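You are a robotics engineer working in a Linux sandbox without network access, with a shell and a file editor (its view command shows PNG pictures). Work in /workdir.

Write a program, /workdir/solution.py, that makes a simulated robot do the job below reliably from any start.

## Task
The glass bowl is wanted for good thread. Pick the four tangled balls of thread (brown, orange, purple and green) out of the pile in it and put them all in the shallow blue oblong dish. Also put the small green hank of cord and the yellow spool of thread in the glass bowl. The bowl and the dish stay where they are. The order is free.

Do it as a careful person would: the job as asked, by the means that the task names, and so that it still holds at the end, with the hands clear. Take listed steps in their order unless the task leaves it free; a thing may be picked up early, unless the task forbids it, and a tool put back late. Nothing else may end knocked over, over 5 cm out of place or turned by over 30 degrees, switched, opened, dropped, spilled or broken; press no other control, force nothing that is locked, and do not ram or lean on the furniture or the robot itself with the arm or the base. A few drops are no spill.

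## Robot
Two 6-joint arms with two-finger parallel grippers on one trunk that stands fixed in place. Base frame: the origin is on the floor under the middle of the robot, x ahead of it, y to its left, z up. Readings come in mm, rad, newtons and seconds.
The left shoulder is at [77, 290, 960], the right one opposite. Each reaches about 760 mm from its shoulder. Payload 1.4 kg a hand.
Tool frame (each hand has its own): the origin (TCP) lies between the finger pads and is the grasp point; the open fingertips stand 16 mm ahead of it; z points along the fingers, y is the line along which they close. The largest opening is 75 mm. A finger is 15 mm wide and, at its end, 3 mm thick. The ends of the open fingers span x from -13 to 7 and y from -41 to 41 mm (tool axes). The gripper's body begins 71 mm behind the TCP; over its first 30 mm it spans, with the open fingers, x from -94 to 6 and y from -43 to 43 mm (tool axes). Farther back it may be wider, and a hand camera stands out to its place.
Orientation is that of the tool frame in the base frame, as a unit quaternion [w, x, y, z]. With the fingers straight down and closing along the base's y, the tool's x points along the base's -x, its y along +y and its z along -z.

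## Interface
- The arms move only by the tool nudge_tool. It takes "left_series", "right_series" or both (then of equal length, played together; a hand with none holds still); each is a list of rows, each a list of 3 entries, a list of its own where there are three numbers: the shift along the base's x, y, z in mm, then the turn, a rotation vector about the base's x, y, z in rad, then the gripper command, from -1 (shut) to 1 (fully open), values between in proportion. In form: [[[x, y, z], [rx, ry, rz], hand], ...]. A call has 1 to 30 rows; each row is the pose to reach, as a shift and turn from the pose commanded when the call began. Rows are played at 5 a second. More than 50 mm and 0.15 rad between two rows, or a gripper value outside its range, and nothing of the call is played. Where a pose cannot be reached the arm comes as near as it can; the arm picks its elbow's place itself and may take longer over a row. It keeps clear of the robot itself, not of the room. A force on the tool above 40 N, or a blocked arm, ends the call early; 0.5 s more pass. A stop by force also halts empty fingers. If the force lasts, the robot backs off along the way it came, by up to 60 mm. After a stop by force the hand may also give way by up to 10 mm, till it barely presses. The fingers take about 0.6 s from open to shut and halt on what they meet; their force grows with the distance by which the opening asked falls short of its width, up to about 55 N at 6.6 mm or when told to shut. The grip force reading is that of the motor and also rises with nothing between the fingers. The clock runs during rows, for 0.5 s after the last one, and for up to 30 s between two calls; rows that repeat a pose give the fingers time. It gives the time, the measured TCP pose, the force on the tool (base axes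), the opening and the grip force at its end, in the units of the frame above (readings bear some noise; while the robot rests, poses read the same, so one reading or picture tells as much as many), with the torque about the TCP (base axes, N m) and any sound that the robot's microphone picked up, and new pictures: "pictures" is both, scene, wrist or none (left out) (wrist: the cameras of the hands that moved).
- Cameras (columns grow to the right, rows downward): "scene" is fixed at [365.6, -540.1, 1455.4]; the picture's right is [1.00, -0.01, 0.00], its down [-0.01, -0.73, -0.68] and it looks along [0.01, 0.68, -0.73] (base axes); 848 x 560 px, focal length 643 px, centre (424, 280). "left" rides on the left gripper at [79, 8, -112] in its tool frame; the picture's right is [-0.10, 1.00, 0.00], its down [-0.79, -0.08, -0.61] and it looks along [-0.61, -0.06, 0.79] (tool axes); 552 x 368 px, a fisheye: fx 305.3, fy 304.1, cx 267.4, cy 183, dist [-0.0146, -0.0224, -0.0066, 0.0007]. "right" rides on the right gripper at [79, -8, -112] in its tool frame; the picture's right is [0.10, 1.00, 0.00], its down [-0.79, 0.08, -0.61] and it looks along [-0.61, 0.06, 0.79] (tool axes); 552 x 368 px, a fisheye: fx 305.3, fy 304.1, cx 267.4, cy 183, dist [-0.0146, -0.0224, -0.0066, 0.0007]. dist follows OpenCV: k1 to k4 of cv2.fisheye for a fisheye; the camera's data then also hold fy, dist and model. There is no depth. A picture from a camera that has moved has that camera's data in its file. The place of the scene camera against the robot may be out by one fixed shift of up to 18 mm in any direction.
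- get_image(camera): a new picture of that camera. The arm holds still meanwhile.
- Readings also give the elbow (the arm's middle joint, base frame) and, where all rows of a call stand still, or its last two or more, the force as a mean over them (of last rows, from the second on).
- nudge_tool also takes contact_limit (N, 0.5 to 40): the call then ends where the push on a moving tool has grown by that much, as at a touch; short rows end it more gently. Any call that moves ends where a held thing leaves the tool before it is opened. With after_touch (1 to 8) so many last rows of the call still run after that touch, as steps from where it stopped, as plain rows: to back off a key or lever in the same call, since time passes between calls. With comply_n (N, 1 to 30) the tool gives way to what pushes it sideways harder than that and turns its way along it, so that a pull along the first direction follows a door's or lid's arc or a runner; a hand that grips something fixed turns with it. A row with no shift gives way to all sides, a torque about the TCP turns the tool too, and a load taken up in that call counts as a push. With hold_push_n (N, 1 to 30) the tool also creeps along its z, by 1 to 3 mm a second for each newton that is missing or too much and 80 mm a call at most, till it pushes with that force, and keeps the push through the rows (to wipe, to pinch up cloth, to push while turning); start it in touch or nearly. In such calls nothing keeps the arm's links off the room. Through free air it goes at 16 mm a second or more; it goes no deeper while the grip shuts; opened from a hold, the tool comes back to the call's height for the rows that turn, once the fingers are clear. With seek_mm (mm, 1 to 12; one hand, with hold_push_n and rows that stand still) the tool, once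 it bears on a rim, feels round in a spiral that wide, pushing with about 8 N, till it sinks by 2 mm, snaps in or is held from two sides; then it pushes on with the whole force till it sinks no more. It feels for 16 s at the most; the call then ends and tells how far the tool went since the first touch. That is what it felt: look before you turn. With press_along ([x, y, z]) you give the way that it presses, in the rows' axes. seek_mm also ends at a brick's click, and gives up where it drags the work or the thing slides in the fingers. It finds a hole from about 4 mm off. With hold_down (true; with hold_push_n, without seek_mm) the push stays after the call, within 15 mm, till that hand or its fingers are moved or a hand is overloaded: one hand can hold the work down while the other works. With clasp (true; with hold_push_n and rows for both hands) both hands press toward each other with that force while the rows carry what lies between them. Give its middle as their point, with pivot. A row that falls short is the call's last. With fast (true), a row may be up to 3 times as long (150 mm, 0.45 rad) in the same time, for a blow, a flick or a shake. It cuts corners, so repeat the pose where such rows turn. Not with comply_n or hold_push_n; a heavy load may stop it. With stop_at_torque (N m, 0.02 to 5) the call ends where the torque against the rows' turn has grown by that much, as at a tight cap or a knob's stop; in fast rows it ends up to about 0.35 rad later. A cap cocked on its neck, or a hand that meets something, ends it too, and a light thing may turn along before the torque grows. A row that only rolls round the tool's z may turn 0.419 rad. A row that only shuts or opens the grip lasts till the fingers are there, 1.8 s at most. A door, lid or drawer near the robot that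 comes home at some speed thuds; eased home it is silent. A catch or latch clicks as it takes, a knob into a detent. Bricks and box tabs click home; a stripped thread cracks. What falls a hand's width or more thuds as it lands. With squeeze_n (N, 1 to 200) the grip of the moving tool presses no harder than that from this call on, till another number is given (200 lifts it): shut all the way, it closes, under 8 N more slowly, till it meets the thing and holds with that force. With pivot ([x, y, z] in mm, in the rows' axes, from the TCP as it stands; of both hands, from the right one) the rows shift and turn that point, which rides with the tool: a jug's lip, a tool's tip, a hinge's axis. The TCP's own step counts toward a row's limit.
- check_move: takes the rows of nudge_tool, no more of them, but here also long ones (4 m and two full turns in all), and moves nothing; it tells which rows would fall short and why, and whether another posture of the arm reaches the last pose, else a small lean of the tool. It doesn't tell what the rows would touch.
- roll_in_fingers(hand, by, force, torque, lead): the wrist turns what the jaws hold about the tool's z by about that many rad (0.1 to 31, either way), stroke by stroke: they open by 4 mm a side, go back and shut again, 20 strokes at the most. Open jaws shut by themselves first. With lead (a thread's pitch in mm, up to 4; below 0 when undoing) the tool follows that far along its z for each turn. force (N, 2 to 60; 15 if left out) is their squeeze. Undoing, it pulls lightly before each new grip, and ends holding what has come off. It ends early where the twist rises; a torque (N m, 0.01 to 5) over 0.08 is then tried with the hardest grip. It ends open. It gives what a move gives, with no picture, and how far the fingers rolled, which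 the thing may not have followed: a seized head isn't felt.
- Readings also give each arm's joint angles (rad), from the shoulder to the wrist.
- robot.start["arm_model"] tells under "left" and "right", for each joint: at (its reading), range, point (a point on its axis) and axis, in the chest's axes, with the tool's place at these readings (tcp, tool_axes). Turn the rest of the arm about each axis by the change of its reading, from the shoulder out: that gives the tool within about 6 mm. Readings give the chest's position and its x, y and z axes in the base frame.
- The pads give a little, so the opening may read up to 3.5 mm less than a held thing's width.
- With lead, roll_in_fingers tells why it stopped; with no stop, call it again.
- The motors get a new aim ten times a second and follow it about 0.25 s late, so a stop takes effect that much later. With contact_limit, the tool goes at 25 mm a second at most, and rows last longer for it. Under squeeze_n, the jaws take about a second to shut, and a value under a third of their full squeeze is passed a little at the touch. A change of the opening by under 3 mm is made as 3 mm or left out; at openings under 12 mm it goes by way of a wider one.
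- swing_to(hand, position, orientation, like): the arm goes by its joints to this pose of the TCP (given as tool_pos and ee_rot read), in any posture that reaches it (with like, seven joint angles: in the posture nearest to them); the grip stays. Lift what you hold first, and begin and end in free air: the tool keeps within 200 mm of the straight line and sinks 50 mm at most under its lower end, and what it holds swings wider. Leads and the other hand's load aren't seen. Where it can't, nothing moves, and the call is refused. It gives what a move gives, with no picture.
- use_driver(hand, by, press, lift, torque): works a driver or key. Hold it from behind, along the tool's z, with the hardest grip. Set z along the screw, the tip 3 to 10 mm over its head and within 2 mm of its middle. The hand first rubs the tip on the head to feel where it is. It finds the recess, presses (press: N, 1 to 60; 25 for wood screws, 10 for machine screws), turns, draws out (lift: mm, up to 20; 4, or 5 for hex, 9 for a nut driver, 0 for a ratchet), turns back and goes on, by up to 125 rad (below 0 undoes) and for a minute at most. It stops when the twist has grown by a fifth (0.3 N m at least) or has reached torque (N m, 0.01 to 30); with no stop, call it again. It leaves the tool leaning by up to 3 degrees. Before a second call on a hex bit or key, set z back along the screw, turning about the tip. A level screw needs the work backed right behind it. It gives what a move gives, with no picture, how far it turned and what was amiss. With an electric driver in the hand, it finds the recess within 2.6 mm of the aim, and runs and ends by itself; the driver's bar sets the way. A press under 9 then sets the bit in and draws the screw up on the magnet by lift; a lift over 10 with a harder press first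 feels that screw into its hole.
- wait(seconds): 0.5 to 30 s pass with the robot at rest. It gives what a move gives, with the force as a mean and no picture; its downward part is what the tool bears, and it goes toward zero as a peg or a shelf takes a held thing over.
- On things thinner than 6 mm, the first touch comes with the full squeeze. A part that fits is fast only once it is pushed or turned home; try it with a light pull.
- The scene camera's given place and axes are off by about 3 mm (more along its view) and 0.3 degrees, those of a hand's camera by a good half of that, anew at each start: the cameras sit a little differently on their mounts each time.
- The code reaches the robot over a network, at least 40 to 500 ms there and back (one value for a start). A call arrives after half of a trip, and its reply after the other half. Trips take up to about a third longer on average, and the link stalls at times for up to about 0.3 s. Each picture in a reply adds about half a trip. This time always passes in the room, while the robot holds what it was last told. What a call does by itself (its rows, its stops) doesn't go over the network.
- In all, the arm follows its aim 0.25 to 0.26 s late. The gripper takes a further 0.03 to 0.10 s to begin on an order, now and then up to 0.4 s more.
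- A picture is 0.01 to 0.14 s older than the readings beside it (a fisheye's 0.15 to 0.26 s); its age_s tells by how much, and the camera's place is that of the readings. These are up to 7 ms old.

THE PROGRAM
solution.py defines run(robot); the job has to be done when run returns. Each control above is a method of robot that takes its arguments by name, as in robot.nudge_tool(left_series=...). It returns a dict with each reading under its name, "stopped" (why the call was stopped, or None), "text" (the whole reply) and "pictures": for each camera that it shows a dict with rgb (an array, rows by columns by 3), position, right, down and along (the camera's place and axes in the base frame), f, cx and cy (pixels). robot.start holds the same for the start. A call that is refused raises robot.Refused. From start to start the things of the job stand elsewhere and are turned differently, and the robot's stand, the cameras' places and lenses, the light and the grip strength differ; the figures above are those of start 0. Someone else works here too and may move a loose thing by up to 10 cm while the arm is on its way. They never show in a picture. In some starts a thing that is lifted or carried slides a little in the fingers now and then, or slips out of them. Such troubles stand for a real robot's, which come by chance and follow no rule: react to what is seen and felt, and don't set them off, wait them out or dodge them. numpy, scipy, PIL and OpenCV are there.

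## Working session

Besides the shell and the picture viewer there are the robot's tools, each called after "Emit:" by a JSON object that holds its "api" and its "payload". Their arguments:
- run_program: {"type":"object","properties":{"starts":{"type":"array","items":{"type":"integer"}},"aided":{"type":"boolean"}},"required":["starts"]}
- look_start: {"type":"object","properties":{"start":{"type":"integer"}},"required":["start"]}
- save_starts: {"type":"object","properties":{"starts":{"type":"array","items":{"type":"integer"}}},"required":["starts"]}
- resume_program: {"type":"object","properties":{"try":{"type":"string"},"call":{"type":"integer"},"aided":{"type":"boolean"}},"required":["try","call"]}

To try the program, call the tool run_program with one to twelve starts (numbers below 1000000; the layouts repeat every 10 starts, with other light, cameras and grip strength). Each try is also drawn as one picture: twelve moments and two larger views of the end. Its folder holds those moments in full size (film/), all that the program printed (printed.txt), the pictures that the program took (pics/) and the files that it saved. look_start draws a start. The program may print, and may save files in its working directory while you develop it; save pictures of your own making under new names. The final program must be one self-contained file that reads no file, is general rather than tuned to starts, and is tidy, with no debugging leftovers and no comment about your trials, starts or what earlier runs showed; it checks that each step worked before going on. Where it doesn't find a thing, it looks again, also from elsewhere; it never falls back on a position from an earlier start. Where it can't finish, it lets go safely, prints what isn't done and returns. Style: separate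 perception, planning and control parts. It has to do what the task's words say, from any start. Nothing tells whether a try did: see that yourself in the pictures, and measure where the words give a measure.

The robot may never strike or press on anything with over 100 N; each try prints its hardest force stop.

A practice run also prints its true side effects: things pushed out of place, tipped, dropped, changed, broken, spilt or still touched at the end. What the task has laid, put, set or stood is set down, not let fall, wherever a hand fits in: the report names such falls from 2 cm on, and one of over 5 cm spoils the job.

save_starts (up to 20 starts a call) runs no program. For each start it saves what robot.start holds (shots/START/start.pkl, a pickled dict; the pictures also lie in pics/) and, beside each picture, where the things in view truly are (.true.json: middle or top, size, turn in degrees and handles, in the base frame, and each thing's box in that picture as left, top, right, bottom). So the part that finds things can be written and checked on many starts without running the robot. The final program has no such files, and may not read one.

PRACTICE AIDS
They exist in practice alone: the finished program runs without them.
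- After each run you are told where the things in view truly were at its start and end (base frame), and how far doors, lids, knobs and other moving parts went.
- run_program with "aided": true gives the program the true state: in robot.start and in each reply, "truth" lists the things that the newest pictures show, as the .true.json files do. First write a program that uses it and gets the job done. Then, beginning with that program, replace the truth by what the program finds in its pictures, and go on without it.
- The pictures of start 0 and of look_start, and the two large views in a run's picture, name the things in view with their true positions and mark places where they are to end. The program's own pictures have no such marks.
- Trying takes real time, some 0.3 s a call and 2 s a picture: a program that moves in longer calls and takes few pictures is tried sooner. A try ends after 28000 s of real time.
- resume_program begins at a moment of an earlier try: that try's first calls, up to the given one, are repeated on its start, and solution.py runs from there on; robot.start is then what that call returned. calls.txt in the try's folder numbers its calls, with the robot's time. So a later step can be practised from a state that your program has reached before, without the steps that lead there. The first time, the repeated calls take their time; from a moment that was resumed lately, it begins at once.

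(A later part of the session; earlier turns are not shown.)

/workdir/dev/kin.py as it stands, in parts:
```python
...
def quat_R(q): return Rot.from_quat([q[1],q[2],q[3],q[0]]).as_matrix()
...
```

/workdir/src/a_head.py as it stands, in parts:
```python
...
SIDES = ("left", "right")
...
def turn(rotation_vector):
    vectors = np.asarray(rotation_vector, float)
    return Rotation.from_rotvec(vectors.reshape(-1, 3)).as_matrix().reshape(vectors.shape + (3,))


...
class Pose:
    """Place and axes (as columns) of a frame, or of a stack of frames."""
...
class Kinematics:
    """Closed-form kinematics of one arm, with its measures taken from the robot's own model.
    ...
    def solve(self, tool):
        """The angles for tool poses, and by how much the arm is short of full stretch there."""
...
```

Emit:
{"api": "run_program", "payload": {"starts": [10,11,12,13,14,5,6,7,8,9], "aided": true}}

```text
start 10: the program ran to its end; ended at 53 s after 25 calls; force stops 0; side effects: none; picture: runs/005_start10/film.png
truly, at the start (base frame, mm): thread tangle middle [521.0, 54.0, 798.0], turned -93.0 degrees; washing tablet dish middle [470.0, -139.0, 750.0], turned -90.0 degrees; thread tangle middle [520.0, 26.0, 767.0], turned -90.0 degrees; thread tangle middle [541.0, 62.0, 767.0], turned -90.0 degrees; thread tangle middle [499.0, 62.0, 767.0], turned -90.0 degrees; cord hank middle [590.0, 235.0, 754.0], turned -160.0 degrees; glass bowl middle [520.0, 50.0, 768.0], turned -90.0 degrees; thread spool middle [432.0, 159.0, 770.0], turned -160.0 degrees; mouse middle [497.0, -272.0, 759.0], turned -76.0 degrees; desk mat middle [562.0, -78.0, 741.0], turned -89.0 degrees; order slip middle [563.0, 368.0, 740.0], its own corners [[474.0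, 466.0, 740.0], [438.0, 323.0, 740.0], [652.0, 269.0, 740.0], [687.0, 413.0, 740.0]], 100% lying open; stapler arm middle [543.0, 434.0, 764.0], turned to -0.0 degrees (shut 0.0, open 7.0); stapler middle [555.0, 426.0, 750.0], turned -125.0 degrees; laptop cord middle [651.0, 186.0, 747.0]; chalk holder middle [622.0, 382.0, 750.0], turned -35.0 degrees
truly, at the end (base frame, mm): thread tangle middle [521.0, 54.0, 798.0], turned -93.0 degrees; washing tablet dish middle [470.0, -139.0, 750.0], turned -90.0 degrees; thread tangle middle [520.0, 26.0, 767.0], turned -90.0 degrees; thread tangle middle [541.0, 62.0, 767.0], turned -90.0 degrees; thread tangle middle [499.0, 62.0, 767.0], turned -90.0 degrees; cord hank middle [590.0, 235.0, 754.0], turned -160.0 degrees; glass bowl middle [520.0, 50.0, 768.0], turned -90.0 degrees; thread spool middle [432.0, 159.0, 770.0], turned -160.0 degrees; printer output tray middle [405.0, -471.0, 761.0], slid to 75.0 (shut 0.0, open 85.0); newspaper middle [370.0, -610.0, 896.0], its own corners [[562.0, -486.0, 896.0], [182.0, -479.0, 896.0], [178.0, -734.0, 897.0], [558.0, -741.0, 897.0]], 100% lying open; scanner lid middle [374.0, -624.0, 890.0], turned to -0.0 degrees (shut 0.0, open 70.0); mouse middle [497.0, -272.0, 759.0], turned -76.0 degrees; sheet of paper middle [405.0, -620.0, 897.0], its own corners [[565.0, -534.0, 897.0], [270.0, -498.0, 897.0], [245.0, -706.0, 896.0], [539.0, -742.0, 896.0]], 100% lying open; stapler arm middle [543.0, 434.0, 764.0], turned to -0.0 degrees (shut 0.0, open 7.0); order slip middle [563.0, 368.0, 740.0], its own corners [[474.0, 466.0, 740.0], [438.0, 323.0, 740.0], [652.0, 269.0, 740.0], [687.0, 413.0, 740.0]], 100% lying open; ink tank printer middle [405.0, -670.0, 874.0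], turned 180.0 degrees
truly, parts that move: stapler arm turns from 0 (shut) to 7 (open) degrees: -0 at the start, -0 to -0 on the way, -0 at the end; printer output tray slides from 0 (shut) to 85 (open) mm: 75 at the start, 75 to 75 on the way, 75 at the end; scanner lid turns from 0 (shut) to 70 (open) degrees: -0 at the start, -0 to -0 on the way, -0 at the end; laptop lid turns from 0 (shut) to 105 (open) degrees: -0 at the start, -0 to -0 on the way, -0 at the end; printer power key slides from 0 (shut) to 3 (open) mm: -0 at the start, -0 to -0 on the way, -0 at the end; printer copy key slides from 0 (shut) to 3 (open) mm: -0 at the start, -0 to -0 on the way, -0 at the end
dict_keys(['position', 'right', 'down', 'along', 'f', 'cx', 'cy', 'age_s', 'rgb'])
right [ 479. -157.  902.] [-0.2 -0.1 -0.7] [-0.1 -0.1  0.3]
right [487. -21. 879.] [-1.4  0.8 -3.9] [-0.   0.5  0.1]
right [ 512. -112.  872.] [-0.2  2.1  1. ] [-0.   0.6  0.3]
left [518. 199. 897.] [-1.6 -1.2 -3.1] [0.2 0.6 0.1]
left [526. 131. 882.] [-1.7 -1.  -2.6] [-0.5  0.2 -0.6]
left [506.  55. 861.] [ 0.6 -0.7 -3.7] [0.3 0.2 0.4]
10 [-2.3  2.  -6.1]
-10 [ 3.6 -2.8  4.4]
-5 [0.1 1.1 1.7]
-3 [-0.2 -1.8  0.1]
4 [1.1 0.4 2.2]

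start 11: the program ran to its end; ended at 56 s after 25 calls; force stops 0; side effects: none; picture: runs/005_start11/film.png
truly, at the start (base frame, mm): thread tangle middle [521.0, 54.0, 798.0], turned -93.0 degrees; washing tablet dish middle [470.0, -139.0, 750.0], turned -90.0 degrees; thread tangle middle [520.0, 26.0, 767.0], turned -90.0 degrees; thread tangle middle [541.0, 62.0, 767.0], turned -90.0 degrees; thread tangle middle [499.0, 63.0, 767.0], turned -90.0 degrees; cord hank middle [509.0, 165.0, 754.0], turned 139.0 degrees; glass bowl middle [520.0, 50.0, 768.0], turned -90.0 degrees; thread spool middle [430.0, 157.0, 770.0], turned 82.0 degrees; mouse middle [497.0, -272.0, 759.0], turned -76.0 degrees; desk mat middle [562.0, -78.0, 741.0], turned -88.0 degrees; order slip middle [563.0, 368.0, 740.0], its own corners [[474.0, 466.0, 740.0], [438.0, 323.0, 740.0], [652.0, 270.0, 740.0], [687.0, 413.0, 740.0]], 100% lying open
truly, at the end (base frame, mm): thread tangle middle [521.0, 54.0, 798.0], turned -93.0 degrees; washing tablet dish middle [470.0, -139.0, 750.0], turned -90.0 degrees; thread tangle middle [520.0, 26.0, 767.0], turned -90.0 degrees; thread tangle middle [541.0, 62.0, 767.0], turned -90.0 degrees; thread tangle middle [499.0, 63.0, 767.0], turned -90.0 degrees; cord hank middle [509.0, 165.0, 754.0], turned 139.0 degrees; glass bowl middle [520.0, 50.0, 768.0], turned -90.0 degrees; thread spool middle [430.0, 157.0, 770.0], turned 82.0 degrees; printer output tray middle [405.0, -470.0, 761.0], slid to 75.0 (shut 0.0, open 85.0); newspaper middle [370.0, -610.0, 896.0], its own corners [[562.0, -486.0, 896.0], [182.0, -479.0, 896.0], [178.0, -734.0, 897.0], [558.0, -741.0, 897.0]], 100% lying open; scanner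 lid middle [374.0, -624.0, 890.0], turned to -0.0 degrees (shut 0.0, open 70.0); mouse middle [497.0, -272.0, 759.0], turned -76.0 degrees; sheet of paper middle [405.0, -620.0, 897.0], its own corners [[565.0, -534.0, 897.0], [270.0, -498.0, 897.0], [245.0, -706.0, 896.0], [540.0, -742.0, 896.0]], 100% lying open; stapler arm middle [543.0, 435.0, 764.0], turned to -0.0 degrees (shut 0.0, open 7.0); order slip middle [563.0, 368.0, 740.0], its own corners [[474.0, 466.0, 740.0], [438.0, 323.0, 740.0], [652.0, 270.0, 740.0], [687.0, 413.0, 740.0]], 100% lying open; ink tank printer middle [405.0, -670.0, 874.0], turned -180.0 degrees
truly, parts that move: stapler arm turns from 0 (shut) to 7 (open) degrees: -0 at the start, -0 to -0 on the way, -0 at the end; printer output tray slides from 0 (shut) to 85 (open) mm: 75 at the start, 75 to 75 on the way, 75 at the end; scanner lid turns from 0 (shut) to 70 (open) degrees: -0 at the start, -0 to -0 on the way, -0 at the end; laptop lid turns from 0 (shut) to 105 (open) degrees: -0 at the start, -0 to -0 on the way, -0 at the end; printer power key slides from 0 (shut) to 3 (open) mm: -0 at the start, -0 to -0 on the way, -0 at the end; printer copy key slides from 0 (shut) to 3 (open) mm: -0 at the start, -0 to -0 on the way, -0 at the end; extension board switch turns from -7 (shut) to 7 (open) degrees: 7 at the start, 7 to 7 on the way, 7 at the end
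dict_keys(['position', 'right', 'down', 'along', 'f', 'cx', 'cy', 'age_s', 'rgb'])
right [ 479. -157.  902.] [2.  0.6 0.7] [0.4 0.  0. ]
right [487. -21. 879.] [-3.6 -0.3 -2.2] [0.3 0.4 0. ]
right [ 512. -112.  872.] [ 0.8  2.2 -0.4] [-0.1  1.2 -0.1]
left [518. 199. 897.] [-1.6 -0.  -1.4] [ 0.1  0.2 -0.4]
left [526. 131. 882.] [ 1.1  1.2 -2.2] [ 0.3  0.7 -0.1]
left [506.  55. 861.] [ -1.8   0.5 -11.3] [ 0.7 -0.6 -0.2]
10 [-1.  -0.6 -2.2]
-10 [-0.5  0.6 -0.6]
-5 [-1.6  1.  -4. ]
-3 [ 0.  -1.6 -0.8]
4 [ 0.5 -0.7  0. ]

start 12: the program ran to its end; ended at 56 s after 25 calls; force stops 0; side effects: none; picture: runs/005_start12/film.png
truly, at the start (base frame, mm): thread tangle middle [521.0, 54.0, 798.0], turned -93.0 degrees; washing tablet dish middle [470.0, -139.0, 750.0], turned -90.0 degrees; thread tangle middle [520.0, 26.0, 767.0], turned -90.0 degrees; thread tangle middle [541.0, 62.0, 767.0], turned -90.0 degrees; thread tangle middle [499.0, 63.0, 767.0], turned -90.0 degrees; cord hank middle [524.0, 171.0, 753.0], turned 132.0 degrees; glass bowl middle [520.0, 50.0, 768.0], turned -90.0 degrees; thread spool middle [445.0, 173.0, 770.0], turned 174.0 degrees; desk mat middle [562.0, -78.0, 741.0], turned -88.0 degrees; mouse middle [497.0, -272.0, 759.0], turned -76.0 degrees; order slip middle [563.0, 368.0, 740.0], its own corners [[474.0, 466.0, 740.0], [438.0, 323.0, 740.0], [652.0, 270.0, 740.0], [687.0, 413.0, 740.0]], 100% lying open; laptop cord middle [651.0, 186.0, 747.0]; stapler arm middle [543.0, 435.0, 764.0], turned to -0.0 degrees (shut 0.0, open 7.0); stapler middle [555.0, 426.0, 750.0], turned -125.0 degrees
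truly, at the end (base frame, mm): thread tangle middle [521.0, 54.0, 798.0], turned -93.0 degrees; washing tablet dish middle [470.0, -139.0, 750.0], turned -90.0 degrees; thread tangle middle [520.0, 26.0, 767.0], turned -90.0 degrees; thread tangle middle [541.0, 62.0, 767.0], turned -90.0 degrees; thread tangle middle [499.0, 63.0, 767.0], turned -90.0 degrees; cord hank middle [524.0, 171.0, 753.0], turned 132.0 degrees; glass bowl middle [520.0, 50.0, 768.0], turned -90.0 degrees; thread spool middle [445.0, 173.0, 770.0], turned 174.0 degrees; printer output tray middle [405.0, -470.0, 761.0], slid to 75.0 (shut 0.0, open 85.0); newspaper middle [370.0, -610.0, 896.0], its own corners [[562.0, -486.0, 896.0], [182.0, -479.0, 896.0], [178.0, -734.0, 897.0], [558.0, -741.0, 897.0]], 100% lying open; scanner lid middle [374.0, -624.0, 890.0], turned to -0.0 degrees (shut 0.0, open 70.0); mouse middle [497.0, -272.0, 759.0], turned -76.0 degrees; sheet of paper middle [405.0, -620.0, 897.0], its own corners [[565.0, -534.0, 897.0], [270.0, -498.0, 897.0], [245.0, -706.0, 896.0], [540.0, -742.0, 896.0]], 100% lying open; stapler arm middle [543.0, 435.0, 764.0], turned to -0.0 degrees (shut 0.0, open 7.0); order slip middle [563.0, 368.0, 740.0], its own corners [[474.0, 466.0, 740.0], [438.0, 323.0, 740.0], [652.0, 270.0, 740.0], [687.0, 413.0, 740.0]], 100% lying open; ink tank printer middle [405.0, -670.0, 874.0], turned -180.0 degrees
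truly, parts that move: stapler arm turns from 0 (shut) to 7 (open) degrees: -0 at the start, -0 to -0 on the way, -0 at the end; printer output tray slides from 0 (shut) to 85 (open) mm: 75 at the start, 75 to 75 on the way, 75 at the end; scanner lid turns from 0 (shut) to 70 (open) degrees: -0 at the start, -0 to -0 on the way, -0 at the end; laptop lid turns from 0 (shut) to 105 (open) degrees: -0 at the start, -0 to -0 on the way, -0 at the end; printer power key slides from 0 (shut) to 3 (open) mm: -0 at the start, -0 to -0 on the way, -0 at the end; printer copy key slides from 0 (shut) to 3 (open) mm: -0 at the start, -0 to -0 on the way, -0 at the end; extension board switch turns from -7 (shut) to 7 (open) degrees: 7 at the start, 7 to 7 on the way, 7 at the end
dict_keys(['position', 'right', 'down', 'along', 'f', 'cx', 'cy', 'age_s', 'rgb'])
right [ 479. -157.  902.] [-1.2 -1.7 -0. ] [0.2 0.3 0. ]
right [487. -21. 879.] [ 0.3  1.5 -1.4] [0.  0.  0.3]
right [ 512. -112.  872.] [-0.   0.8 -1. ] [-0.1  0.3  0.1]
left [518. 199. 897.] [ 0.4  0.5 -0.4] [-0.3  0.5  0.1]
left [526. 131. 882.] [-0.5 -2.  -5.3] [-0.2  0.5  0. ]
left [506.  55. 861.] [ 0.2 -0.3 -3.7] [0.5 0.2 0.1]
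10 [-1.   1.6 -3.6]
-10 [ 1.  -1.8  4.6]
-5 [-0.9  0.5 -3.4]
-3 [-1.   0.7 -2.8]
4 [-2.6  1.8 -4.2]

start 13: the program ran to its end; ended at 52 s after 25 calls; force stops 0; side effects: none; picture: runs/005_start13/film.png
truly, at the start (base frame, mm): thread tangle middle [571.0, 4.0, 798.0], turned -93.0 degrees; washing tablet dish middle [520.0, -189.0, 750.0], turned -90.0 degrees; thread tangle middle [570.0, -24.0, 767.0], turned -90.0 degrees; thread tangle middle [591.0, 12.0, 767.0], turned -90.0 degrees; thread tangle middle [549.0, 12.0, 767.0], turned -90.0 degrees; cord hank middle [583.0, 135.0, 753.0], turned -103.0 degrees; glass bowl middle [570.0, 0.0, 768.0], turned -90.0 degrees; thread spool middle [498.0, 137.0, 770.0], turned -24.0 degrees; mouse middle [547.0, -322.0, 759.0], turned -76.0 degrees; desk mat middle [612.0, -128.0, 741.0], turned -89.0 degrees; order slip middle [613.0, 318.0, 740.0], its own corners [[524.0, 416.0, 740.0], [488.0, 272.0, 740.0], [702.0, 219.0, 740.0], [737.0, 363.0, 740.0]], 100% lying open
truly, at the end (base frame, mm): thread tangle middle [571.0, 4.0, 798.0], turned -93.0 degrees; washing tablet dish middle [520.0, -189.0, 750.0], turned -90.0 degrees; thread tangle middle [570.0, -24.0, 767.0], turned -90.0 degrees; thread tangle middle [591.0, 12.0, 767.0], turned -90.0 degrees; thread tangle middle [549.0, 12.0, 767.0], turned -90.0 degrees; cord hank middle [583.0, 135.0, 753.0], turned -103.0 degrees; glass bowl middle [570.0, 0.0, 768.0], turned -90.0 degrees; thread spool middle [498.0, 137.0, 770.0], turned -24.0 degrees; printer output tray middle [455.0, -521.0, 761.0], slid to 75.0 (shut 0.0, open 85.0); mouse middle [547.0, -322.0, 759.0], turned -76.0 degrees; newspaper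 middle [420.0, -660.0, 896.0], its own corners [[612.0, -536.0, 896.0], [232.0, -529.0, 896.0], [228.0, -784.0, 897.0], [608.0, -791.0, 897.0]], 100% lying open; scanner lid middle [424.0, -674.0, 890.0], turned to -0.0 degrees (shut 0.0, open 70.0); sheet of paper middle [455.0, -670.0, 897.0], its own corners [[615.0, -584.0, 897.0], [320.0, -548.0, 897.0], [295.0, -756.0, 896.0], [589.0, -792.0, 896.0]], 100% lying open; stapler arm middle [593.0, 384.0, 764.0], turned to -0.0 degrees (shut 0.0, open 7.0)
truly, parts that move: stapler arm turns from 0 (shut) to 7 (open) degrees: -0 at the start, -0 to -0 on the way, -0 at the end; printer output tray slides from 0 (shut) to 85 (open) mm: 75 at the start, 75 to 75 on the way, 75 at the end; scanner lid turns from 0 (shut) to 70 (open) degrees: -0 at the start, -0 to -0 on the way, -0 at the end; laptop lid turns from 0 (shut) to 105 (open) degrees: -0 at the start, -0 to -0 on the way, -0 at the end; printer power key slides from 0 (shut) to 3 (open) mm: -0 at the start, -0 to -0 on the way, -0 at the end
dict_keys(['position', 'right', 'down', 'along', 'f', 'cx', 'cy', 'age_s', 'rgb'])
right [ 479. -157.  902.] [-2.9  1.  -2.1] [-0.1  0.6  0.1]
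right [487. -21. 879.] [-2.5  1.2 -2.7] [-0.1  0.4  0.2]
right [ 512. -112.  872.] [-0.   0.8 -0.7] [0.  0.2 0. ]
left [518. 199. 897.] [-1.9 -1.2 -1. ] [-0.1  0.6 -0. ]
left [526. 131. 882.] [-2.6  1.1 -6.2] [-0.3  0.5 -0.2]
left [506.  55. 861.] [ 0.1 -0.6 -1.2] [0.4 0.6 0. ]
10 [-1.6  1.3 -4.4]
-10 [-0.7 -1.1 -0. ]
-5 [ 1.9 -0.2  1.7]
-3 [-1.8 -0.2 -2.9]
4 [ 0.3  0.9 -1.8]

start 14: the program ran to its end; ended at 53 s after 25 calls; force stops 0; side effects: none; picture: runs/005_start14/film.png
truly, at the start (base frame, mm): thread tangle middle [521.0, 54.0, 798.0], turned -93.0 degrees; washing tablet dish middle [470.0, -139.0, 750.0], turned -90.0 degrees; thread tangle middle [520.0, 26.0, 767.0], turned -90.0 degrees; thread tangle middle [541.0, 62.0, 767.0], turned -90.0 degrees; thread tangle middle [499.0, 62.0, 767.0], turned -90.0 degrees; cord hank middle [647.0, 123.0, 761.0], turned 11.0 degrees; glass bowl middle [520.0, 50.0, 768.0], turned -90.0 degrees; thread spool middle [432.0, 186.0, 770.0], turned -100.0 degrees; mouse middle [497.0, -272.0, 759.0], turned -76.0 degrees; desk mat middle [562.0, -78.0, 741.0], turned -89.0 degrees; order slip middle [563.0, 368.0, 740.0], its own corners [[474.0, 466.0, 740.0], [438.0, 323.0, 740.0], [652.0, 269.0, 740.0], [687.0, 413.0, 740.0]], 100% lying open; laptop cord middle [651.0, 186.0, 747.0]; stapler arm middle [543.0, 434.0, 764.0], turned to -0.0 degrees (shut 0.0, open 7.0); stapler middle [555.0, 426.0, 750.0], turned -125.0 degrees
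truly, at the end (base frame, mm): thread tangle middle [521.0, 54.0, 798.0], turned -93.0 degrees; washing tablet dish middle [470.0, -139.0, 750.0], turned -90.0 degrees; thread tangle middle [520.0, 26.0, 767.0], turned -90.0 degrees; thread tangle middle [541.0, 62.0, 767.0], turned -90.0 degrees; thread tangle middle [499.0, 62.0, 767.0], turned -90.0 degrees; cord hank middle [647.0, 123.0, 761.0], turned 11.0 degrees; glass bowl middle [520.0, 50.0, 768.0], turned -90.0 degrees; thread spool middle [432.0, 186.0, 770.0], turned -100.0 degrees; printer output tray middle [405.0, -471.0, 761.0], slid to 75.0 (shut 0.0, open 85.0); newspaper middle [370.0, -610.0, 896.0], its own corners [[562.0, -486.0, 896.0], [182.0, -479.0, 896.0], [178.0, -734.0, 897.0], [558.0, -741.0, 897.0]], 100% lying open; scanner lid middle [374.0, -624.0, 890.0], turned to -0.0 degrees (shut 0.0, open 70.0); mouse middle [497.0, -272.0, 759.0], turned -76.0 degrees; sheet of paper middle [405.0, -620.0, 897.0], its own corners [[565.0, -534.0, 897.0], [270.0, -498.0, 897.0], [245.0, -706.0, 896.0], [539.0, -742.0, 896.0]], 100% lying open; stapler arm middle [543.0, 434.0, 764.0], turned to -0.0 degrees (shut 0.0, open 7.0); order slip middle [563.0, 368.0, 740.0], its own corners [[474.0, 466.0, 740.0], [438.0, 323.0, 740.0], [652.0, 269.0, 740.0], [687.0, 413.0, 740.0]], 100% lying open; ink tank printer middle [405.0, -670.0, 874.0], turned 180.0 degrees
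truly, parts that move: stapler arm turns from 0 (shut) to 7 (open) degrees: -0 at the start, -0 to -0 on the way, -0 at the end; printer output tray slides from 0 (shut) to 85 (open) mm: 75 at the start, 75 to 75 on the way, 75 at the end; scanner lid turns from 0 (shut) to 70 (open) degrees: -0 at the start, -0 to -0 on the way, -0 at the end; laptop lid turns from 0 (shut) to 105 (open) degrees: -0 at the start, -0 to -0 on the way, -0 at the end; printer power key slides from 0 (shut) to 3 (open) mm: -0 at the start, -0 to -0 on the way, -0 at the end; printer copy key slides from 0 (shut) to 3 (open) mm: -0 at the start, -0 to -0 on the way, -0 at the end; extension board switch turns from -7 (shut) to 7 (open) degrees: 7 at the start, 7 to 7 on the way, 7 at the end
dict_keys(['position', 'right', 'down', 'along', 'f', 'cx', 'cy', 'age_s', 'rgb'])
right [ 479. -157.  902.] [-1.6 -0.8 -1.2] [-0.   0.4 -0.2]
right [487. -21. 879.] [-0.9  0.4 -1.4] [-0.   0.2 -0.2]
right [ 512. -112.  872.] [ 1.  -0.7 -2.9] [ 0.1  0.1 -0.3]
left [518. 199. 897.] [ 0.2  0.1 -2.3] [0.  0.1 0.1]
left [526. 131. 882.] [-0.   0.  -1.8] [ 0.   0.2 -0.2]
left [506.  55. 861.] [-0.4  1.3 -1.5] [ 0.1  0.1 -0.1]
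10 [-1.1 -0.2  0. ]
-10 [ 0.2 -0.9  2.2]
-5 [ 0.6 -0.1 -0.1]
-3 [-0.9 -0.2 -0.9]
4 [-0.6  0.3 -4. ]

start 5: the program ran to its end; ended at 54 s after 25 calls; force stops 0; side effects: none; picture: runs/005_start5/film.png
truly, at the start (base frame, mm): thread tangle middle [521.0, 54.0, 798.0], turned -93.0 degrees; washing tablet dish middle [470.0, -139.0, 750.0], turned -90.0 degrees; thread tangle middle [520.0, 26.0, 767.0], turned -90.0 degrees; thread tangle middle [541.0, 62.0, 767.0], turned -90.0 degrees; thread tangle middle [499.0, 62.0, 767.0], turned -90.0 degrees; cord hank middle [470.0, 182.0, 756.0], turned -106.0 degrees; glass bowl middle [520.0, 50.0, 768.0], turned -90.0 degrees; thread spool middle [443.0, 150.0, 770.0], turned 89.0 degrees; mouse middle [497.0, -272.0, 759.0], turned -76.0 degrees; desk mat middle [562.0, -78.0, 741.0], turned -89.0 degrees; printer output tray middle [405.0, -471.0, 761.0], slid to 75.0 (shut 0.0, open 85.0); order slip middle [563.0, 368.0, 740.0], its own corners [[474.0, 466.0, 740.0], [438.0, 323.0, 740.0], [652.0, 269.0, 740.0], [687.0, 413.0, 740.0]], 100% lying open; laptop cord middle [651.0, 186.0, 747.0]; stapler arm middle [543.0, 434.0, 764.0], turned to -0.0 degrees (shut 0.0, open 7.0)
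truly, at the end (base frame, mm): thread tangle middle [521.0, 54.0, 798.0], turned -93.0 degrees; washing tablet dish middle [470.0, -139.0, 750.0], turned -90.0 degrees; thread tangle middle [520.0, 26.0, 767.0], turned -90.0 degrees; thread tangle middle [541.0, 62.0, 767.0], turned -90.0 degrees; thread tangle middle [499.0, 62.0, 767.0], turned -90.0 degrees; cord hank middle [470.0, 182.0, 756.0], turned -106.0 degrees; glass bowl middle [520.0, 50.0, 768.0], turned -90.0 degrees; thread spool middle [443.0, 150.0, 770.0], turned 89.0 degrees; printer output tray middle [405.0, -471.0, 761.0], slid to 75.0 (shut 0.0, open 85.0); newspaper middle [370.0, -610.0, 896.0], its own corners [[562.0, -486.0, 896.0], [182.0, -479.0, 896.0], [178.0, -734.0, 897.0], [558.0, -741.0, 897.0]], 100% lying open; scanner lid middle [374.0, -624.0, 890.0], turned to -0.0 degrees (shut 0.0, open 70.0); mouse middle [497.0, -272.0, 759.0], turned -76.0 degrees; sheet of paper middle [405.0, -620.0, 897.0], its own corners [[565.0, -534.0, 897.0], [270.0, -498.0, 897.0], [245.0, -706.0, 896.0], [539.0, -742.0, 896.0]], 100% lying open; stapler arm middle [543.0, 434.0, 764.0], turned to -0.0 degrees (shut 0.0, open 7.0); ink tank printer middle [405.0, -670.0, 874.0], turned 180.0 degrees; order slip middle [563.0, 368.0, 740.0], its own corners [[474.0, 466.0, 740.0], [438.0, 323.0, 740.0], [652.0, 269.0, 740.0], [687.0, 413.0, 740.0]], 100% lying open
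truly, parts that move: printer output tray slides from 0 (shut) to 85 (open) mm: 75 at the start, 75 to 75 on the way, 75 at the end; stapler arm turns from 0 (shut) to 7 (open) degrees: -0 at the start, -0 to -0 on the way, -0 at the end; scanner lid turns from 0 (shut) to 70 (open) degrees: -0 at the start, -0 to -0 on the way, -0 at the end; laptop lid turns from 0 (shut) to 105 (open) degrees: -0 at the start, -0 to -0 on the way, -0 at the end; printer power key slides from 0 (shut) to 3 (open) mm: -0 at the start, -0 to -0 on the way, -0 at the end; printer copy key slides from 0 (shut) to 3 (open) mm: -0 at the start, -0 to -0 on the way, -0 at the end; extension board switch turns from -7 (shut) to 7 (open) degrees: 7 at the start, 7 to 7 on the way, 7 at the end
dict_keys(['position', 'right', 'down', 'along', 'f', 'cx', 'cy', 'age_s', 'rgb'])
right [ 479. -157.  902.] [-0.9 -1.5 -0.5] [0.3 0.1 0.1]
right [487. -21. 879.] [ 0.4  2.9 -0.2] [ 0.2 -0.1  0.1]
right [ 512. -112.  872.] [-0.7  1.3 -1.6] [-0.3  0.2  0.4]
left [518. 199. 897.] [-0.4 -0.2  0.1] [-0.1  0.3 -0.2]
left [526. 131. 882.] [ 1.4  0.3 -1.7] [-0.3 -0.1 -0. ]
left [506.  55. 861.] [-0.1  0.2 -2.9] [ 0.2  0.1 -0.2]
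10 [ 0.2 -1.5  1.6]
-10 [ 0.4 -0.5 -1.6]
-5 [ 0.4 -1.1  0.9]
-3 [-3.   1.6 -5.3]
4 [-1.  -0.8 -0.9]

start 6: the program ran to its end; ended at 55 s after 25 calls; force stops 0; side effects: none; picture: runs/005_start6/film.png
truly, at the start (base frame, mm): thread tangle middle [521.0, 4.0, 798.0], turned -93.0 degrees; washing tablet dish middle [470.0, -189.0, 750.0], turned -90.0 degrees; thread tangle middle [520.0, -24.0, 767.0], turned -90.0 degrees; thread tangle middle [541.0, 12.0, 767.0], turned -90.0 degrees; thread tangle middle [499.0, 12.0, 767.0], turned -90.0 degrees; cord hank middle [571.0, 164.0, 756.0], turned -17.0 degrees; glass bowl middle [520.0, 0.0, 768.0], turned -90.0 degrees; thread spool middle [424.0, 128.0, 770.0], turned 89.0 degrees; mouse middle [497.0, -322.0, 759.0], turned -76.0 degrees; desk mat middle [562.0, -128.0, 741.0], turned -89.0 degrees; order slip middle [563.0, 318.0, 740.0], its own corners [[474.0, 416.0, 740.0], [438.0, 273.0, 740.0], [652.0, 219.0, 740.0], [687.0, 363.0, 740.0]], 100% lying open; stapler arm middle [543.0, 384.0, 764.0], turned to -0.0 degrees (shut 0.0, open 7.0); laptop cord middle [651.0, 136.0, 747.0]; stapler middle [555.0, 376.0, 750.0], turned -125.0 degrees; chalk holder middle [622.0, 332.0, 750.0], turned -35.0 degrees
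truly, at the end (base frame, mm): thread tangle middle [521.0, 4.0, 798.0], turned -93.0 degrees; washing tablet dish middle [470.0, -189.0, 750.0], turned -90.0 degrees; thread tangle middle [520.0, -24.0, 767.0], turned -90.0 degrees; thread tangle middle [541.0, 12.0, 767.0], turned -90.0 degrees; thread tangle middle [499.0, 12.0, 767.0], turned -90.0 degrees; cord hank middle [571.0, 164.0, 756.0], turned -17.0 degrees; glass bowl middle [520.0, 0.0, 768.0], turned -90.0 degrees; thread spool middle [424.0, 128.0, 770.0], turned 89.0 degrees; mouse middle [497.0, -322.0, 759.0], turned -76.0 degrees; printer output tray middle [405.0, -521.0, 761.0], slid to 75.0 (shut 0.0, open 85.0); newspaper middle [370.0, -660.0, 896.0], its own corners [[562.0, -536.0, 896.0], [182.0, -529.0, 896.0], [178.0, -784.0, 897.0], [558.0, -791.0, 897.0]], 100% lying open; stapler arm middle [543.0, 384.0, 764.0], turned to -0.0 degrees (shut 0.0, open 7.0); scanner lid middle [374.0, -674.0, 890.0], turned to -0.0 degrees (shut 0.0, open 70.0); sheet of paper middle [405.0, -670.0, 897.0], its own corners [[565.0, -584.0, 897.0], [270.0, -548.0, 897.0], [245.0, -756.0, 896.0], [539.0, -792.0, 896.0]], 100% lying open; order slip middle [563.0, 318.0, 740.0], its own corners [[474.0, 416.0, 740.0], [438.0, 273.0, 740.0], [652.0, 219.0, 740.0], [687.0, 363.0, 740.0]], 100% lying open; stapler middle [555.0, 376.0, 750.0], turned -125.0 degrees
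truly, parts that move: stapler arm turns from 0 (shut) to 7 (open) degrees: -0 at the start, -0 to -0 on the way, -0 at the end; printer output tray slides from 0 (shut) to 85 (open) mm: 75 at the start, 75 to 75 on the way, 75 at the end; scanner lid turns from 0 (shut) to 70 (open) degrees: -0 at the start, -0 to -0 on the way, -0 at the end; laptop lid turns from 0 (shut) to 105 (open) degrees: -0 at the start, -0 to -0 on the way, -0 at the end; printer power key slides from 0 (shut) to 3 (open) mm: -0 at the start, -0 to -0 on the way, -0 at the end; extension board switch turns from -7 (shut) to 7 (open) degrees: 7 at the start, 7 to 7 on the way, 7 at the end
dict_keys(['position', 'right', 'down', 'along', 'f', 'cx', 'cy', 'age_s', 'rgb'])
right [ 479. -157.  902.] [-0.3 -1.8 -0.1] [-0.  -0.1 -0.3]
right [487. -21. 879.] [-0.6 -0.9 -3.1] [-0.2  0.4  0.4]
right [ 512. -112.  872.] [-0.7  0.7  0.5] [0.1 0.9 0. ]
left [518. 199. 897.] [ 2.2  0.6 -0.6] [ 0.1  0.4 -0.2]
left [526. 131. 882.] [ -3.2  -0.7 -16.2] [-0.6  1.8 -0.3]
left [506.  55. 861.] [-1.4  0.6 -6.5] [0.8 0.  0.2]
10 [ 0.3 -0.2  1.1]
-10 [-0.3 -0.4  0.9]
-5 [-0.7  0.5 -3.1]
-3 [-0.5  0.7 -1. ]
4 [-2.  -0.1 -2.5]

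start 7: the program ran to its end; ended at 50 s after 25 calls; force stops 0; side effects: none; picture: runs/005_start7/film.png
truly, at the start (base frame, mm): thread tangle middle [571.0, 104.0, 798.0], turned -93.0 degrees; washing tablet dish middle [520.0, -89.0, 750.0], turned -90.0 degrees; thread tangle middle [570.0, 76.0, 767.0], turned -90.0 degrees; thread tangle middle [591.0, 112.0, 767.0], turned -90.0 degrees; thread tangle middle [549.0, 113.0, 767.0], turned -90.0 degrees; cord hank middle [661.0, 169.0, 753.0], turned -155.0 degrees; glass bowl middle [570.0, 100.0, 768.0], turned -90.0 degrees; thread spool middle [485.0, 230.0, 770.0], turned -28.0 degrees; order slip middle [613.0, 418.0, 740.0], its own corners [[524.0, 516.0, 740.0], [488.0, 373.0, 740.0], [702.0, 320.0, 740.0], [737.0, 463.0, 740.0]], 100% lying open; stapler arm middle [593.0, 485.0, 764.0], turned to -0.0 degrees (shut 0.0, open 7.0); mouse middle [547.0, -222.0, 759.0], turned -76.0 degrees; stapler middle [605.0, 476.0, 750.0], turned -125.0 degrees; laptop cord middle [701.0, 236.0, 747.0]; desk mat middle [612.0, -28.0, 741.0], turned -88.0 degrees; chalk holder middle [672.0, 432.0, 750.0], turned -35.0 degrees
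truly, at the end (base frame, mm): thread tangle middle [571.0, 104.0, 798.0], turned -93.0 degrees; washing tablet dish middle [520.0, -89.0, 750.0], turned -90.0 degrees; thread tangle middle [570.0, 76.0, 767.0], turned -90.0 degrees; thread tangle middle [591.0, 112.0, 767.0], turned -90.0 degrees; thread tangle middle [549.0, 113.0, 767.0], turned -90.0 degrees; cord hank middle [661.0, 169.0, 753.0], turned -155.0 degrees; glass bowl middle [570.0, 100.0, 768.0], turned -90.0 degrees; thread spool middle [485.0, 230.0, 770.0], turned -28.0 degrees; newspaper middle [420.0, -560.0, 896.0], its own corners [[612.0, -436.0, 896.0], [232.0, -429.0, 896.0], [228.0, -684.0, 897.0], [608.0, -691.0, 897.0]], 100% lying open; scanner lid middle [424.0, -574.0, 890.0], turned to -0.0 degrees (shut 0.0, open 70.0); printer output tray middle [455.0, -420.0, 761.0], slid to 75.0 (shut 0.0, open 85.0); sheet of paper middle [455.0, -570.0, 897.0], its own corners [[615.0, -484.0, 897.0], [320.0, -448.0, 897.0], [295.0, -656.0, 896.0], [590.0, -692.0, 896.0]], 100% lying open; mouse middle [547.0, -222.0, 759.0], turned -76.0 degrees; ink tank printer middle [455.0, -620.0, 874.0], turned -180.0 degrees
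truly, parts that move: stapler arm turns from 0 (shut) to 7 (open) degrees: -0 at the start, -0 to -0 on the way, -0 at the end; scanner lid turns from 0 (shut) to 70 (open) degrees: -0 at the start, -0 to -0 on the way, -0 at the end; printer output tray slides from 0 (shut) to 85 (open) mm: 75 at the start, 75 to 75 on the way, 75 at the end; laptop lid turns from 0 (shut) to 105 (open) degrees: -0 at the start, -0 to -0 on the way, -0 at the end; printer power key slides from 0 (shut) to 3 (open) mm: -0 at the start, -0 to -0 on the way, -0 at the end; printer copy key slides from 0 (shut) to 3 (open) mm: -0 at the start, -0 to -0 on the way, -0 at the end
dict_keys(['position', 'right', 'down', 'along', 'f', 'cx', 'cy', 'age_s', 'rgb'])
right [ 479. -157.  902.] [2.4 0.7 3.8] [ 0.6 -0.3  0.2]
right [487. -21. 879.] [-4.4  0.4 -1.6] [0.6 0.4 0.5]
right [ 512. -112.  872.] [0.3 1.9 1.2] [ 0.   1.  -0.2]
left [518. 199. 897.] [-0.3 -1.2 -0.6] [ 0.1  0.2 -0. ]
left [526. 131. 882.] [-0.1 -1.  -3.3] [ 0.1  0.3 -0.3]
left [506.  55. 861.] [-0.1  1.2 -3.6] [ 0.4 -0.2  0.1]
10 [-1.8  1.7 -6.6]
-10 [1.6 0.  3.2]
-5 [-1.   0.5 -1.2]
-3 [0.2 0.3 1.2]
4 [ 0.4 -1.4  0.2]

start 8: the program ran to its end; ended at 54 s after 25 calls; force stops 0; side effects: none; picture: runs/005_start8/film.png
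truly, at the start (base frame, mm): thread tangle middle [521.0, 54.0, 798.0], turned -93.0 degrees; washing tablet dish middle [470.0, -139.0, 750.0], turned -90.0 degrees; thread tangle middle [520.0, 26.0, 767.0], turned -90.0 degrees; thread tangle middle [541.0, 62.0, 767.0], turned -90.0 degrees; thread tangle middle [499.0, 62.0, 767.0], turned -90.0 degrees; cord hank middle [559.0, 233.0, 755.0], turned 136.0 degrees; glass bowl middle [520.0, 50.0, 768.0], turned -90.0 degrees; thread spool middle [440.0, 161.0, 770.0], turned 120.0 degrees; mouse middle [497.0, -272.0, 759.0], turned -76.0 degrees; desk mat middle [562.0, -78.0, 741.0], turned -89.0 degrees; order slip middle [563.0, 368.0, 740.0], its own corners [[474.0, 466.0, 740.0], [438.0, 323.0, 740.0], [652.0, 269.0, 740.0], [687.0, 413.0, 740.0]], 100% lying open; laptop cord middle [651.0, 186.0, 747.0]; stapler arm middle [543.0, 434.0, 764.0], turned to -0.0 degrees (shut 0.0, open 7.0); stapler middle [555.0, 426.0, 750.0], turned -125.0 degrees
truly, at the end (base frame, mm): thread tangle middle [521.0, 54.0, 798.0], turned -93.0 degrees; washing tablet dish middle [470.0, -139.0, 750.0], turned -90.0 degrees; thread tangle middle [520.0, 26.0, 767.0], turned -90.0 degrees; thread tangle middle [541.0, 62.0, 767.0], turned -90.0 degrees; thread tangle middle [499.0, 62.0, 767.0], turned -90.0 degrees; cord hank middle [559.0, 233.0, 755.0], turned 136.0 degrees; glass bowl middle [520.0, 50.0, 768.0], turned -90.0 degrees; thread spool middle [440.0, 161.0, 770.0], turned 120.0 degrees; printer output tray middle [405.0, -471.0, 761.0], slid to 75.0 (shut 0.0, open 85.0); newspaper middle [370.0, -610.0, 896.0], its own corners [[562.0, -486.0, 896.0], [182.0, -479.0, 896.0], [178.0, -734.0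, 897.0], [558.0, -741.0, 897.0]], 100% lying open; scanner lid middle [374.0, -624.0, 890.0], turned to -0.0 degrees (shut 0.0, open 70.0); mouse middle [497.0, -272.0, 759.0], turned -76.0 degrees; sheet of paper middle [405.0, -620.0, 897.0], its own corners [[565.0, -534.0, 897.0], [270.0, -498.0, 897.0], [245.0, -706.0, 896.0], [539.0, -742.0, 896.0]], 100% lying open; stapler arm middle [543.0, 434.0, 764.0], turned to -0.0 degrees (shut 0.0, open 7.0); ink tank printer middle [405.0, -670.0, 874.0], turned 180.0 degrees; order slip middle [563.0, 368.0, 740.0], its own corners [[474.0, 466.0, 740.0], [438.0, 323.0, 740.0], [652.0, 269.0, 740.0], [687.0, 413.0, 740.0]], 100% lying open
truly, parts that move: stapler arm turns from 0 (shut) to 7 (open) degrees: -0 at the start, -0 to -0 on the way, -0 at the end; printer output tray slides from 0 (shut) to 85 (open) mm: 75 at the start, 75 to 75 on the way, 75 at the end; scanner lid turns from 0 (shut) to 70 (open) degrees: -0 at the start, -0 to -0 on the way, -0 at the end; laptop lid turns from 0 (shut) to 105 (open) degrees: -0 at the start, -0 to -0 on the way, -0 at the end; printer power key slides from 0 (shut) to 3 (open) mm: -0 at the start, -0 to -0 on the way, -0 at the end; printer copy key slides from 0 (shut) to 3 (open) mm: -0 at the start, -0 to -0 on the way, -0 at the end
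dict_keys(['position', 'right', 'down', 'along', 'f', 'cx', 'cy', 'age_s', 'rgb'])
right [ 479. -157.  902.] [-0.5 -0.7 -1.2] [ 0.2 -0.   0.1]
right [487. -21. 879.] [-0.5 -0.3 -0.8] [0.3 0.4 0.2]
right [ 512. -112.  872.] [-0.5  1.1 -0.6] [-0.3  0.3  0. ]
left [518. 199. 897.] [-0.2  0.6 -0.7] [-0.1  0.1 -0.1]
left [526. 131. 882.] [-0.5 -0.8 -3.3] [-0.1  0.4 -0.1]
left [506.  55. 861.] [-0.3  0.3 -3.1] [ 0.4  0.2 -0.1]
10 [-0.5 -0.9  1.9]
-10 [-1.4  2.  -1.7]
-5 [-1.1 -0.2  0.4]
-3 [-0.2  1.5 -2.9]
4 [-0.4 -0.5 -1.2]

start 9: the program ran to its end; ended at 57 s after 25 calls; force stops 0; side effects: none; picture: runs/005_start9/film.png
truly, at the start (base frame, mm): thread tangle middle [521.0, 4.0, 798.0], turned -93.0 degrees; washing tablet dish middle [470.0, -189.0, 750.0], turned -90.0 degrees; thread tangle middle [520.0, -24.0, 767.0], turned -90.0 degrees; thread tangle middle [541.0, 12.0, 767.0], turned -90.0 degrees; thread tangle middle [499.0, 12.0, 767.0], turned -90.0 degrees; cord hank middle [564.0, 114.0, 757.0], turned 106.0 degrees; glass bowl middle [520.0, 0.0, 768.0], turned -90.0 degrees; thread spool middle [441.0, 112.0, 770.0], turned 90.0 degrees; desk mat middle [562.0, -128.0, 741.0], turned -89.0 degrees; mouse middle [497.0, -322.0, 759.0], turned -76.0 degrees; order slip middle [563.0, 318.0, 740.0], its own corners [[474.0, 416.0, 740.0], [438.0, 273.0, 740.0], [652.0, 219.0, 740.0], [687.0, 363.0, 740.0]], 100% lying open; stapler arm middle [543.0, 384.0, 764.0], turned to -0.0 degrees (shut 0.0, open 7.0); laptop cord middle [651.0, 136.0, 747.0]; stapler middle [555.0, 376.0, 750.0], turned -125.0 degrees; chalk holder middle [622.0, 332.0, 750.0], turned -35.0 degrees
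truly, at the end (base frame, mm): thread tangle middle [521.0, 4.0, 798.0], turned -93.0 degrees; washing tablet dish middle [470.0, -189.0, 750.0], turned -90.0 degrees; thread tangle middle [520.0, -24.0, 767.0], turned -90.0 degrees; thread tangle middle [541.0, 12.0, 767.0], turned -90.0 degrees; thread tangle middle [499.0, 12.0, 767.0], turned -90.0 degrees; cord hank middle [564.0, 114.0, 757.0], turned 106.0 degrees; glass bowl middle [520.0, 0.0, 768.0], turned -90.0 degrees; thread spool middle [441.0, 112.0, 770.0], turned 90.0 degrees; mouse middle [497.0, -322.0, 759.0], turned -76.0 degrees; printer output tray middle [405.0, -521.0, 761.0], slid to 75.0 (shut 0.0, open 85.0); newspaper middle [370.0, -660.0, 896.0], its own corners [[562.0, -536.0, 896.0], [182.0, -529.0, 896.0], [178.0, -784.0, 897.0], [558.0, -791.0, 897.0]], 100% lying open; stapler arm middle [543.0, 384.0, 764.0], turned to -0.0 degrees (shut 0.0, open 7.0); scanner lid middle [374.0, -674.0, 890.0], turned to -0.0 degrees (shut 0.0, open 70.0); sheet of paper middle [405.0, -670.0, 897.0], its own corners [[565.0, -584.0, 897.0], [270.0, -548.0, 897.0], [245.0, -756.0, 896.0], [539.0, -792.0, 896.0]], 100% lying open; order slip middle [563.0, 318.0, 740.0], its own corners [[474.0, 416.0, 740.0], [438.0, 273.0, 740.0], [652.0, 219.0, 740.0], [687.0, 363.0, 740.0]], 100% lying open; stapler middle [555.0, 376.0, 750.0], turned -125.0 degrees
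truly, parts that move: stapler arm turns from 0 (shut) to 7 (open) degrees: -0 at the start, -0 to -0 on the way, -0 at the end; printer output tray slides from 0 (shut) to 85 (open) mm: 75 at the start, 75 to 75 on the way, 75 at the end; scanner lid turns from 0 (shut) to 70 (open) degrees: -0 at the start, -0 to -0 on the way, -0 at the end; laptop lid turns from 0 (shut) to 105 (open) degrees: -0 at the start, -0 to -0 on the way, -0 at the end; extension board switch turns from -7 (shut) to 7 (open) degrees: 7 at the start, 7 to 7 on the way, 7 at the end
dict_keys(['position', 'right', 'down', 'along', 'f', 'cx', 'cy', 'age_s', 'rgb'])
right [ 479. -157.  902.] [-1.  -0.7 -1.8] [ 0.   0.1 -0. ]
right [487. -21. 879.] [-0.9  0.1  0.8] [0.1 0.3 0.2]
right [ 512. -112.  872.] [ 1.9  0.4 -0.9] [-0.1  0.4  0. ]
left [518. 199. 897.] [-0.8 -0.  -2.8] [-0.2  0.3  0.1]
left [526. 131. 882.] [-0.4 -1.2 -2.6] [-0.3  0.3  0.1]
left [506.  55. 861.] [ 0.6  0.5 -1.3] [0.5 0.5 0.1]
10 [-0.6 -0.4 -3.8]
-10 [0.7 0.5 0.3]
-5 [-2.7  1.8 -8.7]
-3 [ 0.6  1.4 -1.2]
4 [-0.   0.2 -2.6]
```

```bash
cd /workdir; cat > dev/t7.py <<'E'
import pickle,sys,time,glob; sys.path.insert(0,'dev')
for f in('a_head',): exec(open(f'src/{f}.py').read())
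from kin import quat_R
np.set_printoptions(precision=2,suppress=True,linewidth=200)
S=[]
for f in sorted(glob.glob('runs/00[45]_*/log.pkl')):
    log=pickle.load(open(f,'rb')); st=log[0][2]
    for s in SIDES:
        k=Kinematics(st,s); rd=lambda r:Pose(np.array(r[s+'_tool_pos']),quat_R(r[s+'_ee_rot']))
        C=rd(st); q0=k.solve(C)[0]; E=[]
        for n,kw,r in log[1:]:
            if s+'_series' not in kw: continue
            rows=kw[s+'_series']; P=Pose(C.place+np.array([x[0] for x in rows]),turn([x[1] for x in rows])@C.axes)
            qc=np.vstack([k.solve(C)[0],k.solve(P)[0]]); C=P[-1]; q=k.solve(rd(r))[0]
            E.append(np.degrees([qc[-1]-q,q-q0,qc[-1]-qc[0],qc[-1]-qc[max(0,len(qc)-7)]])); q0=q
            if f.endswith('start6/log.pkl') and s=='left' and len(E)in(3,4): print(np.degrees(qc[:,1]-q[1]))
        E=np.array(E); S.append(E)
        if s=='left' and f[-10:-8] in('t6','10','t9','11'):
            print(f,'J2 lead',E[:,0,1],'\n   moved',E[:,1,1]); 
A=np.vstack(S)
for j in range(6):
    for sg in(1,-1):
        for lo,hi in((.2,2),(2,200)):
            m=(sg*A[:,1,j]>lo)&(sg*A[:,1,j]<hi)
            if m.any(): print(j,sg,lo,m.sum(),A[m,0,j].mean().round(2),A[m,0,j].std().round(2),end=' | ')
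    print()
E
python3 dev/t7.py
```

```text
runs/005_start10/log.pkl J2 lead [ 0.76 -0.23 -0.68  1.12 -0.52 -0.77 -0.66 -0.68 -0.66  0.42  0.88  0.14] 
   moved [ 25.7  -64.27  -5.02   1.17  -6.62   0.11  -0.55  -0.05  -0.12  -0.13  -3.09  79.57]
runs/005_start11/log.pkl J2 lead [ 0.43 -0.92  0.34  0.96 -0.73 -0.19  0.66 -0.59 -0.51  0.9  -0.56  0.26] 
   moved [ 23.35 -63.82  -7.55   4.1   -7.35  -1.11   0.37  -0.3   -0.25   0.18  -1.07  76.97]
[ 5.19  2.8   1.91  1.17  0.57  0.12 -0.19 -0.35 -0.41 -0.34 -0.08  0.03  0.03  0.03]
[ -3.32  -6.04  -7.22  -8.35  -9.39 -10.3  -11.05 -11.59 -11.88 -11.9  -10.31  -9.61  -8.87  -7.94  -6.88  -5.72  -4.48  -3.19  -1.87  -0.54   0.4    0.8    0.8    0.8 ]
runs/005_start6/log.pkl J2 lead [ 0.71 -0.68  0.03  0.8  -0.58 -0.67 -0.33  0.59  0.86  0.88 -1.03  0.4 ] 
   moved [ 27.52 -65.16  -5.87   3.35  -6.91   0.    -0.61  -0.12   0.05   0.22  -0.21  75.83]
runs/005_start9/log.pkl J2 lead [ 0.34 -0.79 -0.55  1.4  -0.8  -1.19 -0.18  0.65  0.91  1.17  0.74  0.47] 
   moved [ 29.8  -64.35  -5.94   1.55  -5.87  -0.02  -1.65   0.41   0.01   0.15  -1.53  77.55]
0 1 0.2 4 0.02 0.06 | 0 1 2 45 0.22 0.18 | 0 -1 0.2 13 -0.21 0.06 | 0 -1 2 67 -0.26 0.18 | 
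1 1 0.2 16 0.81 0.25 | 1 1 2 54 0.48 0.24 | 1 -1 0.2 25 -0.68 0.51 | 1 -1 2 57 -0.25 0.77 | 
2 1 0.2 24 0.55 0.74 | 2 1 2 70 0.25 0.86 | 2 -1 0.2 19 -0.18 0.44 | 2 -1 2 72 -0.24 0.34 | 
3 1 0.2 29 0.12 0.4 | 3 1 2 58 -0.03 0.38 | 3 -1 0.2 37 -0.26 0.45 | 3 -1 2 61 -0.11 0.47 | 
4 1 0.2 64 0.13 0.19 | 4 1 2 4 0.19 0.1 | 4 -1 0.2 68 -0.15 0.19 | 4 -1 2 1 -0.41 0.0 | 
5 1 0.2 19 0.12 0.15 | 5 1 2 55 0.13 0.38 | 5 -1 0.2 17 -0.2 0.12 | 5 -1 2 66 -0.17 0.31 | 
```

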